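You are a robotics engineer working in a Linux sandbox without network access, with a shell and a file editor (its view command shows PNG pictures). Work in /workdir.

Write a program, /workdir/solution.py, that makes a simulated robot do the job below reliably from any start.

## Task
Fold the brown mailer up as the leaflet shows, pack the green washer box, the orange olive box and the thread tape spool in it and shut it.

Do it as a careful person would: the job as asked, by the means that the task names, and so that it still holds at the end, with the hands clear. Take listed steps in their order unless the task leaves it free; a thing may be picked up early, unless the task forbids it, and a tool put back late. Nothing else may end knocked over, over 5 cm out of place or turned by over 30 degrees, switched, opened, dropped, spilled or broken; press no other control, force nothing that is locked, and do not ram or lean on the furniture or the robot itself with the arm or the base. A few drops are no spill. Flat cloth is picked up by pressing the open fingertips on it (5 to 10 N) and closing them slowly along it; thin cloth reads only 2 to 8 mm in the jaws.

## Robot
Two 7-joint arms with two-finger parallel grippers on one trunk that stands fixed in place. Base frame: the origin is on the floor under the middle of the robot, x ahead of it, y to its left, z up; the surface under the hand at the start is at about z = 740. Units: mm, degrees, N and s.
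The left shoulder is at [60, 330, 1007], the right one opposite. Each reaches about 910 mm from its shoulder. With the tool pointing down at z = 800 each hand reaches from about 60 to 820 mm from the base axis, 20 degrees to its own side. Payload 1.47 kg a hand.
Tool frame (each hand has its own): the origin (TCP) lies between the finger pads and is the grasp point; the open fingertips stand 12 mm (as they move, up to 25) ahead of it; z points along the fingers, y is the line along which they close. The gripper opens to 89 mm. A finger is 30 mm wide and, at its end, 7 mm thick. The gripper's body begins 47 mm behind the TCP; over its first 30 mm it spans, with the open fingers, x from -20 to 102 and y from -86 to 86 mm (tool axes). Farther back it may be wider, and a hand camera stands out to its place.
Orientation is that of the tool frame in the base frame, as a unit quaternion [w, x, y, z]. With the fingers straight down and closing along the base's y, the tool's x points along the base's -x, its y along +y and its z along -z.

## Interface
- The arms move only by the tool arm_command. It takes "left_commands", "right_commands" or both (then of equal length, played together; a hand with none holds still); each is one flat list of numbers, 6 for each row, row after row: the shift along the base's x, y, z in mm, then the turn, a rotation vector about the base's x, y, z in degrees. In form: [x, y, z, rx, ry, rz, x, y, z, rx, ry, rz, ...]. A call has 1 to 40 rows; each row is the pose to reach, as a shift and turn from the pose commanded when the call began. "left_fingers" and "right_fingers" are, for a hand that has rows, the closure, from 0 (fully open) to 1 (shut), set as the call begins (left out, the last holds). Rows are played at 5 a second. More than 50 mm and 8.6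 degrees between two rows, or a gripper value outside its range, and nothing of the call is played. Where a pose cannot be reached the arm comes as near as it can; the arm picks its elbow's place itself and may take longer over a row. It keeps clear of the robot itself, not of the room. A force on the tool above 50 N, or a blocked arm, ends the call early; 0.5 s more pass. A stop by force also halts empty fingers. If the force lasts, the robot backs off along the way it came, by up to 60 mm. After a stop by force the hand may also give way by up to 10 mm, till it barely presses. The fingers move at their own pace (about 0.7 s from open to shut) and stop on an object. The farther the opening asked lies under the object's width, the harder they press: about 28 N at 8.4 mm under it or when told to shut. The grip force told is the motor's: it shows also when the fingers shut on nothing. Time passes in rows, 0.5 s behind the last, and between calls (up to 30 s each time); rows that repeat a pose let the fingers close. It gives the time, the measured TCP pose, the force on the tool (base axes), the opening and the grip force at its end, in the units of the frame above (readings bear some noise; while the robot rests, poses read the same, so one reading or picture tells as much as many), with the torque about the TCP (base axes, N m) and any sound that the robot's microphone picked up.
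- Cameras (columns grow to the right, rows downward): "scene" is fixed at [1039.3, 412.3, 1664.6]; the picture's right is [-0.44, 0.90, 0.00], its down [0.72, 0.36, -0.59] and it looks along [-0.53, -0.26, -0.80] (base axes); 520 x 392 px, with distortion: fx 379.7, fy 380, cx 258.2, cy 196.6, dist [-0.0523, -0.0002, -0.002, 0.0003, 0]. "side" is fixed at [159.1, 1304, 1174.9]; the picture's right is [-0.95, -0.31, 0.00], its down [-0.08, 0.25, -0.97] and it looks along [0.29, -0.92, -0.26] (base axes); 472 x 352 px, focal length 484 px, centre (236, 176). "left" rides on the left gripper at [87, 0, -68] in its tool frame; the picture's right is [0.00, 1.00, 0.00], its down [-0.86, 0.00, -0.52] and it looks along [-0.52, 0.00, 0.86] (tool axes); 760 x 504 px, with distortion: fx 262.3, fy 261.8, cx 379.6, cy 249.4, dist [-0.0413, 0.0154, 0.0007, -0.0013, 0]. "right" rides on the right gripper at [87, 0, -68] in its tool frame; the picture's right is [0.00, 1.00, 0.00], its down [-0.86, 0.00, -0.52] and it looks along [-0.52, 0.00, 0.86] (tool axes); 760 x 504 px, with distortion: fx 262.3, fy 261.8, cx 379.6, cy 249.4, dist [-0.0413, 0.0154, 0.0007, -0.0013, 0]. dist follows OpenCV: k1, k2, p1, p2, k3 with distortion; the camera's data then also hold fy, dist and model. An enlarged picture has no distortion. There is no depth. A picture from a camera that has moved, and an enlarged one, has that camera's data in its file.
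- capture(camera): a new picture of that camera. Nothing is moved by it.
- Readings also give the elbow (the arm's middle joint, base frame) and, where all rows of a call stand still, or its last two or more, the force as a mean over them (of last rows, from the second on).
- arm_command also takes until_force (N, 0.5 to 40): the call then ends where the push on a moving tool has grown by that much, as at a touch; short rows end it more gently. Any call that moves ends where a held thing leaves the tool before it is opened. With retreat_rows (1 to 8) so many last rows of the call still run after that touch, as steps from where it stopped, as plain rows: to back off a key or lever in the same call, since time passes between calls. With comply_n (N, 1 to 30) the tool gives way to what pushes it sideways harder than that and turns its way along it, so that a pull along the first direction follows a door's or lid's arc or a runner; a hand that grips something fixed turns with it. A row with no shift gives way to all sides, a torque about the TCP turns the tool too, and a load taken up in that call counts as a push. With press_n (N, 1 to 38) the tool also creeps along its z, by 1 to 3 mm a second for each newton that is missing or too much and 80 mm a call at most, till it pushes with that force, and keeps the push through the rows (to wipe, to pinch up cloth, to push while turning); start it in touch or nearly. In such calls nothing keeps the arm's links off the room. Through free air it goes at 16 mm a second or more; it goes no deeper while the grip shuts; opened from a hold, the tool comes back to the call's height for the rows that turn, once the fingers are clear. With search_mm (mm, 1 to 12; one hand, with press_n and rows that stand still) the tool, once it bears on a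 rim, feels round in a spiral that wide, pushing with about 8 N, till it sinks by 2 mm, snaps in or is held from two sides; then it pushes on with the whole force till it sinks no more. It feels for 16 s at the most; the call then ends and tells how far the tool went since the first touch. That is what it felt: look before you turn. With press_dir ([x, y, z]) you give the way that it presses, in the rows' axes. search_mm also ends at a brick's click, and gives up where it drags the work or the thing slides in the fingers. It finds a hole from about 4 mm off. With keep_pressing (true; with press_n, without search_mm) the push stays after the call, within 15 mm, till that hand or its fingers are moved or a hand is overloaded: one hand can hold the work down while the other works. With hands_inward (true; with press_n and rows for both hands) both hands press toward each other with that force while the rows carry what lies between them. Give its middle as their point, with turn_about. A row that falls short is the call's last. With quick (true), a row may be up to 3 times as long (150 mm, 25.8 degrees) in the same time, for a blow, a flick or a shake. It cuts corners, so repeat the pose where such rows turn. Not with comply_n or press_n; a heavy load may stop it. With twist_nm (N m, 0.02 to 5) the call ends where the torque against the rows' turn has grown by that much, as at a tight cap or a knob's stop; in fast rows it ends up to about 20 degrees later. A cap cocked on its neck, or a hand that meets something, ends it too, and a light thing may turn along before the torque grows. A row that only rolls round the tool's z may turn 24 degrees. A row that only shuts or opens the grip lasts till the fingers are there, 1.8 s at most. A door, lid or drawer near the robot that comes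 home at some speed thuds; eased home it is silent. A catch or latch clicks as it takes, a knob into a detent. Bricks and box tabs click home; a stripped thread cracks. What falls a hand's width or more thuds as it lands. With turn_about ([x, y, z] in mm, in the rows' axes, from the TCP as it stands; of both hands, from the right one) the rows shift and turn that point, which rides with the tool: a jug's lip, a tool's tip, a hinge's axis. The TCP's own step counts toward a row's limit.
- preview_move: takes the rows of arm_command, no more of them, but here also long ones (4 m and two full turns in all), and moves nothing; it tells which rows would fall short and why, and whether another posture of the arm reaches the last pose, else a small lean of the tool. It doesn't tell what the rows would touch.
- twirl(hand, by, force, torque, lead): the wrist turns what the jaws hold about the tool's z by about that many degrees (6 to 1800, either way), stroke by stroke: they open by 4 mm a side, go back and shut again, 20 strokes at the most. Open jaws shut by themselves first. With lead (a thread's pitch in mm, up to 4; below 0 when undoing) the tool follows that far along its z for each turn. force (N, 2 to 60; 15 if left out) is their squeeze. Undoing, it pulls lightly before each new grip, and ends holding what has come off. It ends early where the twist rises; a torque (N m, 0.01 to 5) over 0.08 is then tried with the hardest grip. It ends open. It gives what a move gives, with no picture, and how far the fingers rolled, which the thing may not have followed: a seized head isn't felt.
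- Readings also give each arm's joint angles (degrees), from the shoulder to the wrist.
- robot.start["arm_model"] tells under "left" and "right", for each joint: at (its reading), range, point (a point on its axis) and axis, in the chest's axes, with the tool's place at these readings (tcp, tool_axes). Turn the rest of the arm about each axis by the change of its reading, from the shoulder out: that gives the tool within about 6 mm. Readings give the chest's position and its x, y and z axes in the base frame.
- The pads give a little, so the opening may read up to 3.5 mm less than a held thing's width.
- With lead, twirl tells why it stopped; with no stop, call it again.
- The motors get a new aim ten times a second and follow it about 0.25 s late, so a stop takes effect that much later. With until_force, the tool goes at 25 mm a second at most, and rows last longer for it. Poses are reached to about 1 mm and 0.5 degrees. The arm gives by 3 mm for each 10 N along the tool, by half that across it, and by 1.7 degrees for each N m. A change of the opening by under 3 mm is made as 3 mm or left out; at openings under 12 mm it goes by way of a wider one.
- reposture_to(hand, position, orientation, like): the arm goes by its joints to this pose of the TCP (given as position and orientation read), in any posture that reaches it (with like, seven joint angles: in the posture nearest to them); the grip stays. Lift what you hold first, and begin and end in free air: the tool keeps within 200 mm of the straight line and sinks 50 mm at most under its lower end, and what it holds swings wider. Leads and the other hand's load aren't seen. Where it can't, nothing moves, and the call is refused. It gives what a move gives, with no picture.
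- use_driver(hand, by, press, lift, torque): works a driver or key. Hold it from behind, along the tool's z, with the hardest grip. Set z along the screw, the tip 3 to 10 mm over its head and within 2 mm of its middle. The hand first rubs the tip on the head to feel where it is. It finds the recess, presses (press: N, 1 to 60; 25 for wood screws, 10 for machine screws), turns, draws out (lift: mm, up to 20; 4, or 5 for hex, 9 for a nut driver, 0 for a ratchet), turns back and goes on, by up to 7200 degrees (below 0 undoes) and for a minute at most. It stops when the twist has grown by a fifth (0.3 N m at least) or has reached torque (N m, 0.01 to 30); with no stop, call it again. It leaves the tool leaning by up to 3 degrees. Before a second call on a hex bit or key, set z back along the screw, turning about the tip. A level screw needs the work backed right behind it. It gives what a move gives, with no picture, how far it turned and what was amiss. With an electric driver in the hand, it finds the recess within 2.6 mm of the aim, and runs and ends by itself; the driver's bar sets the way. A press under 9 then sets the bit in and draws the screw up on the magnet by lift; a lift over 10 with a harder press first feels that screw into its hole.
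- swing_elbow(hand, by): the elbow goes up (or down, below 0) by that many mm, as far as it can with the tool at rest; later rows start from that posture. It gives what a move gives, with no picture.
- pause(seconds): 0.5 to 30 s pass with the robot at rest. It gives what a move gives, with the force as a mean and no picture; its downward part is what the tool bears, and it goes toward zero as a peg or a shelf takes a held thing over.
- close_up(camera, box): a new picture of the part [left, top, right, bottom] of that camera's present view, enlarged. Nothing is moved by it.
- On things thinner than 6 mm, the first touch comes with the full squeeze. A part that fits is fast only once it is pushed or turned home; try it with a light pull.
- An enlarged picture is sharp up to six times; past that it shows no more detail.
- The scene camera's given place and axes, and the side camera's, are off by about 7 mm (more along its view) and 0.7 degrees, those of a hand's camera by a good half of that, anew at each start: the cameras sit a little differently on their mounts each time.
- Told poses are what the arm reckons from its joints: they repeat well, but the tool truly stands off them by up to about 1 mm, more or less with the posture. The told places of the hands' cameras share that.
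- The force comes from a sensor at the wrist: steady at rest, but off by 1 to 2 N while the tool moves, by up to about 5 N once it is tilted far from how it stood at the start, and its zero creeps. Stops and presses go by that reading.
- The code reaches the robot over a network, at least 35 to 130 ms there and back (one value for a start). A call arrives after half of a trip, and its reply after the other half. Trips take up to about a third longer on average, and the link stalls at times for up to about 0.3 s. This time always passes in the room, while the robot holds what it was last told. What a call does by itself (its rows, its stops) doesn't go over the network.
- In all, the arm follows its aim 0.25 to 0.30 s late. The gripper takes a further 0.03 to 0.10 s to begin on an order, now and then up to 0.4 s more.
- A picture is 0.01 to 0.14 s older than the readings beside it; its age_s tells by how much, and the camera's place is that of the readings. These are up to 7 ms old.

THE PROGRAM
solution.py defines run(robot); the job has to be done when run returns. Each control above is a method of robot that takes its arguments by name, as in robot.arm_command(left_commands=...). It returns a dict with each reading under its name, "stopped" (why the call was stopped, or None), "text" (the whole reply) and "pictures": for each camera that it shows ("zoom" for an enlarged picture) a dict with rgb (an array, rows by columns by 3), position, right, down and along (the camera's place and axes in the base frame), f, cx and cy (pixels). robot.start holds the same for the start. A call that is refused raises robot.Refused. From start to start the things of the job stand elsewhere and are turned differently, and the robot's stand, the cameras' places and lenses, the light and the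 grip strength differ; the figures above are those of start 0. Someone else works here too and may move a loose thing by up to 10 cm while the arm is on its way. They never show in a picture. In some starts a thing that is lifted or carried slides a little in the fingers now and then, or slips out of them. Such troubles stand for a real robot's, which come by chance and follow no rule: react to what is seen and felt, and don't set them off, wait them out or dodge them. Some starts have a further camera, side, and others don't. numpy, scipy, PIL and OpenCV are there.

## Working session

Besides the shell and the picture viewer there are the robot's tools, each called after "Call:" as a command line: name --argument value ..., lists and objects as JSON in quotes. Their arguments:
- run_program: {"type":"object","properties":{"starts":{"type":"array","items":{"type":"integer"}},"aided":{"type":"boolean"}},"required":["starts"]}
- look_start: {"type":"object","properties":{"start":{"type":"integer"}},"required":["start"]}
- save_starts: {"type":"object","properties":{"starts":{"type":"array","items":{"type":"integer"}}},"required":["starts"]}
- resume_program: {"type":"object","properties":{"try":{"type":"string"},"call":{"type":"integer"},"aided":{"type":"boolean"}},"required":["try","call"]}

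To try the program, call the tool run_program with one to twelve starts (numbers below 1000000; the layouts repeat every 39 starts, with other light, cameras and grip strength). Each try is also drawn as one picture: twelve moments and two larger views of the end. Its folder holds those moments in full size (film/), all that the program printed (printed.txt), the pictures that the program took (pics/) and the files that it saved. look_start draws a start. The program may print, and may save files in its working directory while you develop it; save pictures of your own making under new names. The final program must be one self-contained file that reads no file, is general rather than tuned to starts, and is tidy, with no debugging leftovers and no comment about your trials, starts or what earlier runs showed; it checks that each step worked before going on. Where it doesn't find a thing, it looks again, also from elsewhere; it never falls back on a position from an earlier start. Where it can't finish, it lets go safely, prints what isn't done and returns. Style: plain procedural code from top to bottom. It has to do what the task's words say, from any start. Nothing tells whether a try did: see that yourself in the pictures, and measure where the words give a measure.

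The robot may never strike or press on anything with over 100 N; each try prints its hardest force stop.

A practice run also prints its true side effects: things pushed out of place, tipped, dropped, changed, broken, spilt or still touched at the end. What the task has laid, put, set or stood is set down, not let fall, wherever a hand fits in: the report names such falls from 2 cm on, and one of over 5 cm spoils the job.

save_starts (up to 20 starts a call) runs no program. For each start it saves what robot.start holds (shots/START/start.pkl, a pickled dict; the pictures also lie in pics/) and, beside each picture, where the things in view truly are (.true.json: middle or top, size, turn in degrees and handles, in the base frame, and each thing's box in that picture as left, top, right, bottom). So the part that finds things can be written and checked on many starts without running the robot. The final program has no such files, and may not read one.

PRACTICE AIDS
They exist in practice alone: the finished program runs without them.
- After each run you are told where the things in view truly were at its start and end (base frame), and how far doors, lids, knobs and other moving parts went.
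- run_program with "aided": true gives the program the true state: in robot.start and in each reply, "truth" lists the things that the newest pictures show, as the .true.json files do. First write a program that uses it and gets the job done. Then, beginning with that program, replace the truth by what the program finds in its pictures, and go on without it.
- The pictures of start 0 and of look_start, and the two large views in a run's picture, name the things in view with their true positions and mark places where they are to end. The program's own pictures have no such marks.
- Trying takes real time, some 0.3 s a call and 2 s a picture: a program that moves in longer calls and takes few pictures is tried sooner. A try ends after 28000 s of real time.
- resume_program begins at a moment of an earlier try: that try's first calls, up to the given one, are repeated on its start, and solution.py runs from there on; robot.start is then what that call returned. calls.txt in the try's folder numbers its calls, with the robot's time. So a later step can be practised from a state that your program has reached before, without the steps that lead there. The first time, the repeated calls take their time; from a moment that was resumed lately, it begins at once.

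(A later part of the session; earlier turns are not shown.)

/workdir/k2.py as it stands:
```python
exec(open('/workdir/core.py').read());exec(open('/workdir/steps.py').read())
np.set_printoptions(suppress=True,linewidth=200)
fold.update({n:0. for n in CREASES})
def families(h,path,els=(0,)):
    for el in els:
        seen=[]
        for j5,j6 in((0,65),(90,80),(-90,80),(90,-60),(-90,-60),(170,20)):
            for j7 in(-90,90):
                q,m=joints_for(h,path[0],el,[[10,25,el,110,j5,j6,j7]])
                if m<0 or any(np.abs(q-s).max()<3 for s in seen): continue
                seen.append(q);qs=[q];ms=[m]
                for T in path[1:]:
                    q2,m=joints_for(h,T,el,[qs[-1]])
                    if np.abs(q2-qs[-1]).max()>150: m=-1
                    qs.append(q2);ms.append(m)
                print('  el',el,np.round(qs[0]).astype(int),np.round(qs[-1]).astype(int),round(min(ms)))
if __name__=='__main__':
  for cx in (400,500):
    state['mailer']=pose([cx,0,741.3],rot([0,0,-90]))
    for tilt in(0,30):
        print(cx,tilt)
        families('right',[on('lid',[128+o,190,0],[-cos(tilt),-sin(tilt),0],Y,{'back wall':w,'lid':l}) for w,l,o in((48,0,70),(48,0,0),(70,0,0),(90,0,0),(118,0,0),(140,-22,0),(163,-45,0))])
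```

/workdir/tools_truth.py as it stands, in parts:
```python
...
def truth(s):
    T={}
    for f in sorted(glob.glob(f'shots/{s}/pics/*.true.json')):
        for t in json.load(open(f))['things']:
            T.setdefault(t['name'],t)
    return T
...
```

```bash
cd /workdir; cat fake.py; cat e5.py e6.py e7.py; cat t3.py tools_truth.py
```

```text
# kinematic stand-in: python3 fake.py START [-c]   (world follows the program's belief)
import sys,os,inspect,time
from tools_truth import truth,start
exec(compile(open('solution.py').read(),'solution.py','exec'))
src=open('geo.py').read();exec(src[src.index('def boxpts'):]);OUT=OUTLINES
class Fake:
    class Refused(Exception): pass
    def __init__(s,n,coll):
        s.start=start(n);s.T=truth(n);s.r={k:v for k,v in s.start.items() if k!='pictures'};s.t=0;s.coll=coll;s.calls=0;s.pics=0
        s.q={h:np.array(s.r[h+'_joint angles']) for h in HANDS};s.P={};s.w={h:88.8 for h in HANDS};s.said={}
        for h in HANDS:
            w,x,y,z=s.r[h+'_orientation'];s.P[h]=pose(s.r[h+'_position'],Rotation.from_quat([x,y,z,w]).as_matrix())
        s.edge={0:380,1:430,7:430,8:330,9:330,10:280,11:430,14:430,15:430,16:330,20:330,24:330,25:330,26:330,28:280,29:430,30:280,31:430,32:330,33:330,34:280,36:330,37:430,38:430}.get(n,380)+2
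    def who(s): return [f.function for f in inspect.stack(0) if f.filename=='solution.py' and f.function not in('move','go','run','exp','<listcomp>')]
    def say(s,key,text):
        k=('<'.join(s.who()[:3]),key)
        if k not in s.said: print('  ##',k[0],text)
        s.said[k]=1
    def reply(s,stopped=None):
        s.calls+=1
        for h in HANDS:
            x,y,z,w=Rotation.from_matrix(s.P[h][:3,:3]).as_quat()
            s.r.update({h+'_position':s.P[h][:3,3].tolist(),h+'_orientation':[w,x,y,z],h+'_opening':s.w[h],h+'_joint angles':s.q[h]})
        s.r.update(time=round(s.t,1),stopped=stopped,text='',heard='click, click');return dict(s.r)
    def hit(s,h,T,limit,tag):
        if s.coll and 'mailer' in state:
            o=OTHER[h];c=clear(T,round(s.w[h]/4)*4,limit=limit,other=(s.P[o],round(s.w[o]/4)*4) if np.linalg.norm(s.P[o][:3,3]-T[:3,3])<330 else None)
            for part in __import__('re').findall(r'\S+\|[^:]+:-?\d+',c):
                if tag=='swing' or not part.startswith('finger') or 'OTHER' in part: s.say((h,tag,part.split(':')[0]),f'{h} {tag} {part}')
    def arm_command(s,**k):
        n=0;P0=dict(s.P);who=s.who();stop=None
        for h in HANDS:
            if h+'_fingers' in k:
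                assert h+'_commands' in k
                s.w[h]=(1-k[h+'_fingers'])*88.8
                if s.w[h]<1:
                    s.w[h]=0 if set(who[:3])&{'slide_blank','fold_ears','open_lid_wide','nudge'} else 9.3 if set(who)&{'roll_side','hold_wall'} else 3
                    if 'pick_up' in who: s.w[h]=[f.frame.f_locals['across'] for f in inspect.stack(0) if f.function=='pick_up'][0]-1
        rows={h:np.reshape(k[h+'_commands'],(-1,6)) for h in HANDS if h+'_commands' in k};n=len(list(rows.values())[0]);assert n<=40 and all(len(r)==n for r in rows.values())
        if 'until_force' in k and who[0] in('bear_down',): n=min(n,5);stop='touch'
        for i in range(n):
            for h,r in rows.items():
                T=pose(P0[h][:3,3]+r[i,:3],rot(r[i,3:])@P0[h][:3,:3])
                assert np.linalg.norm(T[:3,3]-s.P[h][:3,3])<=50 and np.linalg.norm(rotvec(T[:3,:3]@s.P[h][:3,:3].T))<=8.6
                if np.abs(T-s.P[h]).max()>1e-3:
                    q,m=joints_for(h,T,0,[s.q[h]])
                    if m<8 or np.abs(q-s.q[h]).max()>30 or q[3]<35: s.say((h,'ik'),f'{h} IK margin {m:.0f} q {np.round(q).astype(int)} jump {np.abs(q-s.q[h]).max():.0f}')
                    s.q[h]=q;s.P[h]=T;s.hit(h,T,3,'row')
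        for h in HANDS: s.r[h+'_wrist_force']=[0,0,22. if who[0]=='bear_down' and k.get(h+'_commands',[0]*3)[2]<0 and not stop else 0]
        s.t+=n*.2+.6;return s.reply(stop)
    def reposture_to(s,hand,position,orientation,like):
        w,x,y,z=orientation;T=pose(position,Rotation.from_quat([x,y,z,w]).as_matrix());q,m=joints_for(hand,T,0,[like])
        if m<8 or q[3]<35: s.say((hand,'ik'),f'{hand} swing IK margin {m:.0f} q {np.round(q).astype(int)}')
        if np.abs(q-s.q[hand]).max()>170: s.say((hand,'big'),f'{hand} big swing {np.round(s.q[hand]).astype(int)} -> {np.round(q).astype(int)}')
        for t in np.linspace(0,1,14): s.hit(hand,fk(hand,s.q[hand]+(q-s.q[hand])*t),18,'swing')
        s.t+=1+np.abs(q-s.q[hand]).max()/35;s.q[hand]=q;s.P[hand]=T;return s.reply()
    def pause(s,seconds): s.t+=seconds;return s.reply()
    def close_up(s,camera,box): return {'pictures':{'zoom':{'rgb':np.zeros((30,40,3),np.uint8)}}}
    def capture(s,camera):
        s.pics+=1
        if camera not in HANDS: return {'pictures':{camera:s.start['pictures'][camera]}}
        C=s.P[camera]@pose([87,0,-68],np.column_stack([[0,1,0],unit([-.857,0,-.516]),unit([-.516,0,.857])]))
        p=dict(position=C[:3,3],right=C[:3,0],down=C[:3,1],along=C[:3,2],f=262.3,cx=379.6,cy=249.4)
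        v={'hand':camera,'pose':C,'focal':262.3,'centre':[379.6,249.4]};im=np.full((504,760,3),(150,138,128),np.uint8)
        def fill(P,col):
            P=np.array(P,float)
            if ((P-C[:3,3])@C[:3,2]).min()>10: cv2.fillConvexPoly(im,cv2.convexHull(np.int32(project(v,P,np.zeros(6))*16)),col,cv2.LINE_AA,4)
        for x in range(s.edge,1000,100):
            for y in range(-600,700,100): fill([(x+a,y+b,740) for a in(0,101) for b in(0,101)],(170,170,170))
        m=s.T['brown mailer'];pl=place_of(state['mailer']) if 'mailer' in state else [*m['centre'][:2],m['yaw']]
        for b in slabs(panels_at(pl,())): fill(b,(170,142,107))
        for n,col in zip(THINGS,((40,50,110),(200,90,40),(40,120,60))):
            t=things.get(n);t=[*s.T[n]['centre'][:2],s.T[n]['yaw']] if t is None else t;l,w=THINGS[n]
            sh=[(26*cos(a),26*sin(a)) for a in range(0,360,15)] if l==w else [(a*l/2,b*w/2) for a in(-1,1) for b in(-1,1)]
            fill(apply(lying(*t,740),[(x,y,z) for x,y in sh for z in(0,16)]),col)
            if l==w: fill(apply(lying(*t,740),[(x,y,16) for x,y in sh]),(230,230,230))
        cast=state['casts'].get(camera,np.zeros(3));g=np.exp([cast[0]/2-cast[1]/3,cast[1]/6,-cast[0]/2-cast[1]/3])
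        p['rgb']=np.uint8(np.clip(im*g,0,255));return {'pictures':{camera:p}}
os.makedirs('/tmp/fk',exist_ok=True)
for n in [int(a) for a in sys.argv[1:] if a.isdigit()]:
    print('==== start',n);state.clear();things.clear();fold.clear();os.chdir('/workdir');F=Fake(n,'-c' in sys.argv);os.chdir('/tmp/fk')
    if '-q' in sys.argv: show=snap=lambda *a,**k:None
    _p=print;print=lambda *a,**k:None if a and isinstance(a[0],str) and a[0].startswith('\n\n\n') else _p(*a,**k)
    run(F);print=_p;print('time',round(F.t),'calls',F.calls,'pictures',F.pics)
def exp(robot):
    setup(robot,16,(484,11,-81));M=state['mailer']
    swing_to('right',M@tool([200,0,100],-Z,X),50)
    swing_to('left',M@tool([-200,0,100],-Z,-X),50)
    def down(h,p,z,x,N):
        go({h:M@tool(np.array([*p,40]),z,x,tips(50))})
        go({h:M@tool(np.array([*p,18]),z,x,tips(50))})
        move({h:shifted(h,[0,0,-20])},mm=2,until_force=3);show('touch',h)
        move({h:aim[h]},rest=8,press_n=N,press_dir=[0,0,-1],keep_pressing=True);show('press',h)
    down('left',(-40,0),-Z,-X,30)
    for lean in(0,30,42):
        z=np.array([-sin(lean),0,-cos(lean)])
        down('right',(200,0),z,-X if lean else X,8)
        for d in (-8,-8,16):
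            move({'right':shifted('right',[d,0,0])},mm=2,press_n=8,press_dir=[0,0,-1]);show(f'slide{lean}')
        snap('slid',size=260)
        go({'right':shifted('right',[0,0,80])})
        if not lean: swing_to('right',M@tool([200,0,100],[-.5,0,-1],-X))
def exp(robot):
    setup(robot,16,(419.5,0,-88.7));fold.update({'front wall':90,'back wall':36})
    crease_walls()
    let_go_front('right')
    hold_front('right')
    fold_ears('left')
    let_go_front('right');go({'right':shifted('right',[150,0,30])})
    hold_front('left')
    fold_ears('right')
    pinch_ears('right')
    let_go_front('left')
    open_lid_wide()
    snap('wide',size=200)
    roll_side('left')
def exp(robot):
    setup(robot,16,(422,0,-89))
    fold.update({n:90 for n in CREASES if 'lid' not in n and 'tuck' not in n});fold.update({'back wall':90,'lid':-11,'tuck flap':60})
    shut_lid('right')
    go({'left':[shifted('left',[0,0,30]),shifted('left',[-100,0,80])]})
    robot.pause(seconds=10)
    snap('end',size=150,cams=('side','scene'))
import sys,time,types,glob
exec(open('core.py').read());exec(open('see.py').read())
from tools_truth import *
np.set_printoptions(suppress=True,linewidth=200,precision=0)
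def w180(a,p=360): return (a+p/2)%p-p/2
EDGE={0:380,1:430,7:430,8:330,9:330,10:280,11:430,14:430,15:430,16:330,20:330,24:330,25:330,26:330,28:280,29:430,30:280,31:430,32:330,33:330,34:280,36:330,37:430,38:430}
def one(tag,v,T):
  for n in THINGS:
    if n not in T: 
        f=find_thing(n,[v])
        if f is not None: print('UNSEEN',tag,n[0],round(state['best'],2),f)
        continue
    t=T[n];uv=project(v,t['centre']);vis=25<uv[0]<735 and 20<uv[1]<400
    f=find_thing(n,[v]);tr=climb(lambda p:thing_score(n,v,p,740),[*t['centre'][:2],t['yaw']],[2,2,2],2)[0]
    if f is None: 
        if vis: print('MISS',tag,n[0],round(state['best'],2),round(tr,2),uv)
    else:
        e=np.linalg.norm(f[:2]-t['centre'][:2]);a=w180(f[2]-t['yaw'],180)*(n[0]!='t')
        print('ok' if e<27 and abs(a)<10 else 'BAD',tag,n[0],round(state['best'],2),round(tr,2),round(e),round(a),uv,f)
for a in sys.argv[1:]:
  if a.isdigit():
    s=int(a);S=start(s);T=truth(s);begin(types.SimpleNamespace(start=S));state['edge']=EDGE.get(s,380)
    map_table([view_of(h,S['pictures'][h]) for h in HANDS])
    for h in HANDS: one(f'{s}{h[0]}',view_of(h,S['pictures'][h]),T)
  else:
    s=int(a.split('start')[1]);state['edge']=EDGE.get(s,380)
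    shots=pickle.load(open(a+'/shots.pkl','rb'));state['mounts']=shots[-1][5];state['casts']=shots[-1][6]
    map_table([view_of(h,p) for x in shots[:4] for h,p in x[1].items()])
    for t,pics,tr,*_ in shots:
        for h,p in pics.items(): one(f'{a[5:]}@{t}{h[0]}',view_of(h,p),{x['name']:x for x in tr})
import json,pickle,glob,numpy as np
def truth(s):
    T={}
    for f in sorted(glob.glob(f'shots/{s}/pics/*.true.json')):
        for t in json.load(open(f))['things']:
            T.setdefault(t['name'],t)
    return T
def start(s): return pickle.load(open(f'shots/{s}/start.pkl','rb'))
if __name__=='__main__':
    for s in range(40):
        T=truth(s);S=start(s)
        m=T.get('brown mailer')
        print(s,list(S['pictures']),m['centre'],m['size'],m['yaw'],T['brown mailer inside']['size'] if 'brown mailer inside' in T else None, 'L',S['left_position'],'R',S['right_position'],S['chest position'])
        for n,t in T.items():
            if 'mailer' not in n: print('     ',n,t['centre'],t['size'],t['yaw'],t['tilt'])
```

```bash
cd /workdir && cat geo.py; python3 -c "
from tools_truth import *
T=truth(16)
for n,t in T.items():
    if 'mailer ' not in n or 'inside' in n: print(t)
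"
```

```text
exec(open('/workdir/k2.py').read().split("if __name__")[0])
def mir(p,s): return [(s*x,y) for x,y in p]
OUT={'base':[(-93.3,-56.5),(93.3,-56.5),(93.3,56.5),(-93.3,56.5)],
 'front wall':[(-90,-125.3),(90,-125.3),(90,-56.5),(-90,-56.5)],'back wall':[(-90,56.5),(90,56.5),(90,125.6),(-90,125.6)],
 'lid':[(-82,125.6),(82,125.6),(82,235),(-82,235)],'tuck flap':[(-76,235),(76,235),(76,287),(66,297),(-66,297),(-76,287)]}
ear=[(90,59.6),(137.5,59.6),(141.5,63.5),(141.5,108.4),(117.3,121.9),(90,123.6)]
for n,s in SIGN.items():
    OUT[f'{n} back ear']=mir(ear,s);OUT[f'{n} front ear']=[(s*x,-y) for x,y in ear]
    OUT[f'{n} outer wall']=mir([(93.3,-58),(162.4,-58),(162.4,58),(93.3,58)],s)
    OUT[f'{n} wall top']=mir([(162.4,-56),(169.1,-54),(169.1,54),(162.4,56)],s)
    OUT[f'{n} inner wall']=mir([(169.1,-54),(235.5,-51),(235.5,51),(169.1,54)],s)
    OUT[f'{n} lid wing']=mir([(82,128),(100.8,133.6),(117,145.4),(130.8,160.6),(141,175),(141,207.4),(82,228.4)],s)
def boxpts(f,z0,z1,step=4):
    P=[]
    for z in np.linspace(z0,z1,int(abs(z1-z0)/step)+2):
        x0,x1,y0,y1=f(z)
        xs=np.linspace(x0,x1,int((x1-x0)/step)+2);ys=np.linspace(y0,y1,int(abs(y1-y0)/step)+2)
        if z in(z0,z1): P+=[(x,y,z) for x in xs for y in ys]
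        else: P+=[(x,y,z) for x in xs for y in(y0,y1)]+[(x,y,z) for x in(x0,x1) for y in ys]
    return np.array(P)
_g={}
def gripper(w):
    if w not in _g:
        t=tips(w);G={}
        for s in(1,-1):
            G['finger'+'+-'[s<0]]=boxpts(lambda z:(-15,15,s*w/2,s*(w/2+np.interp(t-z,[0,38,46],[7,14,17]))),t,t-46,2.5)
            G['knuckle'+'+-'[s<0]]=boxpts(lambda z:(-12,12,s*np.interp(z,[-47,t-46],[min(w/2,15),w/2]),s*np.interp(z,[-80,-62,t-61,t-46],[45,max(56,w/2+40),w/2+32,w/2+17])),t-46,-80)
        G['body']=boxpts(lambda z:(-np.interp(z,[-140,-77,-47],[38,24,20]),np.interp(z,[-140,-77,-47],[38,24,20]),-np.interp(z,[-140,-100,-47],[40,52,45]),np.interp(z,[-140,-100,-47],[40,52,45])),-47,-140)
        G['camera']=np.vstack([apply(pose([87,0,-68],rot([0,-31,0])),boxpts(lambda z:(-17,17,-17,17),0,-36)),boxpts(lambda z:(np.interp(z,[-125,-85],[30,80]),np.interp(z,[-125,-85],[44,94]),-5,5),-85,-125)])
        G['plug']=boxpts(lambda z:(-50,-25,-18,18),-85,-125)
        G['wrist']=np.array([(45*cos(a),45*sin(a),z) for a in range(0,360,10) for z in range(-150,-300,-6)])
        _g[w]=G
    return _g[w]
def pdist(P,poly):
    poly=np.array(poly,float);q=P[:,:2];d=np.full(len(q),1e9);ins=np.zeros(len(q),bool)
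    for a,b in zip(poly,np.roll(poly,-1,0)):
        t=np.clip((q-a)@(b-a)/((b-a)@(b-a)),0,1);d=np.minimum(d,np.linalg.norm(q-a-t[:,None]*(b-a),axis=1))
        ins^=((a[1]>q[:,1])!=(b[1]>q[:,1]))&(q[:,0]<(b[0]-a[0])*(q[:,1]-a[1])/(b[1]-a[1]+1e-12)+a[0])
    d[ins]=0
    return np.hypot(d,np.maximum(np.abs(P[:,2])-1.5,0))
def clear(T,w,angles={},limit=8,skip=(),other=None):
    out=[]
    G={k:apply(T,P) for k,P in gripper(w).items()}
    for n in OUT:
        if n in skip: continue
        Pi=np.linalg.inv(panel(n,angles))
        for k,P in G.items():
            d=pdist(apply(Pi,P),OUT[n]).min()
            if d<limit: out.append(f'{k}|{n}:{d:.0f}')
    for k,P in G.items():
        if P[:,2].min()-740<limit: out.append(f'{k}|table:{P[:,2].min()-740:.0f}')
    if other:
        from scipy.spatial import cKDTree
        for k2,Q in gripper(other[1]).items():
            tr=cKDTree(apply(other[0],Q))
            for k,P in G.items():
                d=tr.query(P)[0].min()
                if d<limit+12: out.append(f'{k}|OTHER {k2}:{d:.0f}')
    return ' '.join(out)
def trace(h,path,el=0):
    q=None
    for T in path:
        q,m=joints_for(h,T,el,None if q is None else [q]);print('   ',np.round(q).astype(int),round(m))
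def place(x,y,yaw): state['mailer']=pose([x,y,741.3],rot([0,0,yaw]))
def fk(hand,q):
    p,R=np.array([60,-330.0*SIGN[hand],1007]),np.eye(3)
    for i in range(7):
        p=p+R@LINKS[i];R=R@rot((Y if i%2 else Z*SIGN[hand])*q[i])
    return pose(p+R@LINKS[7],R*[-1,-1,1])
def swingcheck(hand,A,B,w,limit=25,other=None,n=12):
    qa,qb=joints_for(hand,A)[0],joints_for(hand,B)[0]
    for t in np.linspace(0,1,n):
        c=clear(fk(hand,qa+(qb-qa)*t),w,limit=limit,other=other)
        if c: print(f'   swing {t:.2f}',c[:170])
{'name': 'brown mailer', 'centre': [484.0, 11.0, 741.0], 'size': [186.0, 113.0, 3.0], 'yaw': -81.0, 'tilt': 0, 'foot_top_z': [740.0, 743.0], 'box': [193, 160, 326, 244]}
{'name': 'green washer box', 'centre': [501.0, 378.0, 748.0], 'size': [62.0, 40.0, 16.0], 'yaw': 117.0, 'tilt': 0, 'foot_top_z': [740.0, 756.0], 'box': [461, 196, 506, 235]}
{'name': 'brown mailer inside', 'top': [488.0, 11.0, 743.0], 'size': [142.0, 86.0], 'yaw': -81.0}
{'name': 'orange olive box', 'centre': [654.0, 259.0, 748.0], 'size': [56.0, 42.0, 16.0], 'yaw': 175.0, 'tilt': 0, 'foot_top_z': [740.0, 756.0], 'box': [395, 274, 420, 302]}
{'name': 'thread tape spool', 'centre': [534.0, -312.0, 748.0], 'size': [52.0, 52.0, 16.0], 'yaw': 70.0, 'tilt': 0, 'foot_top_z': [740.0, 756.0], 'box': [64, 220, 107, 250]}
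```

```bash
cd /workdir && cp core.py see.py lay.py steps.py steps2.py dbg.py bak/ && python3 - <<'E'
from tools_truth import *
import numpy as np
for s in range(39):
    T=truth(s);n=['green washer box','orange olive box','thread tape spool']
    P=[np.array(T[k]['centre'][:2]) if k in T else None for k in n]
    m=T['brown mailer']
    print(s,m['centre'][:2],m['yaw'],[None if p is None else p.astype(int).tolist() for p in P],None if P[0] is None or P[1] is None else round(np.linalg.norm(P[0]-P[1])))
E
```

```text
0 [509.0, 78.0] -107.0 [[501, 472], [632, 449], [474, -310]] 133
1 [626.0, -73.0] 91.0 [[619, 235], [496, 157], [568, -460]] 146
2 [604.0, 66.0] -24.0 [[547, 474], [464, 318], [490, -211]] 177
3 [549.0, -19.0] -109.0 [[493, 258], [748, 134], [534, -356]] 284
4 [531.0, 43.0] -119.0 [[458, 383], [779, 275], [621, -317]] 339
5 [505.0, -24.0] -111.0 [[708, 227], [455, 194], [734, -260]] 255
6 [520.0, -64.0] -102.0 [[707, 197], [633, 304], [544, -348]] 130
7 [558.0, 92.0] -106.0 [[809, 293], [702, 380], [635, -369]] 138
8 [489.0, 69.0] -85.0 [[615, 315], [511, 406], [578, -208]] 138
9 [480.0, 69.0] -88.0 [[571, 431], [678, 301], [603, -138]] 168
10 [453.0, 20.0] -97.0 [[405, 371], [647, 237], [420, -300]] 277
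11 [589.0, 102.0] -63.0 [[511, 393], [714, 420], [566, -216]] 205
12 [640.0, -28.0] 121.0 [[444, 304], [662, 274], [502, -292]] 220
13 [546.0, -107.0] -98.0 [[506, 193], [581, 385], [639, -365]] 206
14 [555.0, -43.0] -109.0 [[510, 220], [762, 121], [663, -297]] 271
15 [592.0, -126.0] -89.0 [[612, 213], [497, 248], [675, -478]] 120
16 [484.0, 11.0] -81.0 [[501, 378], [654, 259], [534, -312]] 194
17 [560.0, 77.0] -94.0 [[483, 517], [706, 261], [602, -230]] 340
18 [501.0, 13.0] -100.0 [[463, 330], [660, 240], [541, -308]] 217
19 [487.0, 201.0] -100.0 [[473, 513], [601, 513], [579, -74]] 128
20 [497.0, -89.0] -114.0 [[398, 117], [623, 243], [436, -473]] 258
21 [667.0, 11.0] 123.0 [[680, 238], [548, 353], [725, -322]] 175
22 [535.0, 79.0] -97.0 [[684, 302], [588, 421], [570, -223]] 153
23 [512.0, 35.0] -63.0 [[530, 330], [669, 334], [671, -235]] 139
24 [517.0, -69.0] -105.0 [[684, 133], [603, 285], [600, -374]] 172
25 [492.0, 127.0] -71.0 [[467, 437], [702, 371], [420, -94]] 244
26 [441.0, 74.0] -111.0 [[415, 334], [616, 352], [512, -305]] 202
27 [489.0, 117.0] -101.0 [[530, 471], [660, 270], [612, -190]] 239
28 [545.0, 220.0] 129.0 [[326, 439], [500, 411], [585, -235]] 176
29 [602.0, -3.0] -54.0 [[762, 241], [697, 354], [608, -342]] 130
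30 [422.0, 22.0] -98.0 [[346, 360], [558, 215], [448, -351]] 257
31 [626.0, 163.0] 103.0 [[482, 297], [491, 446], [555, -161]] 149
32 [457.0, 11.0] -118.0 [[459, 287], [548, 378], [486, -278]] 127
33 [572.0, 18.0] 148.0 [[641, 250], [612, 343], [397, -373]] 97
34 [414.0, 20.0] -99.0 [[568, 206], [390, 451], [439, -276]] 303
35 [622.0, 32.0] 134.0 [[481, 362], [602, 366], [462, -431]] 121
36 [451.0, -115.0] -76.0 [[420, 234], [692, 245], [504, -435]] 272
37 [545.0, 115.0] -83.0 [[639, 486], [492, 386], [498, -220]] 178
38 [545.0, 97.0] -84.0 [[799, 259], [632, 382], [688, -271]] 207
```

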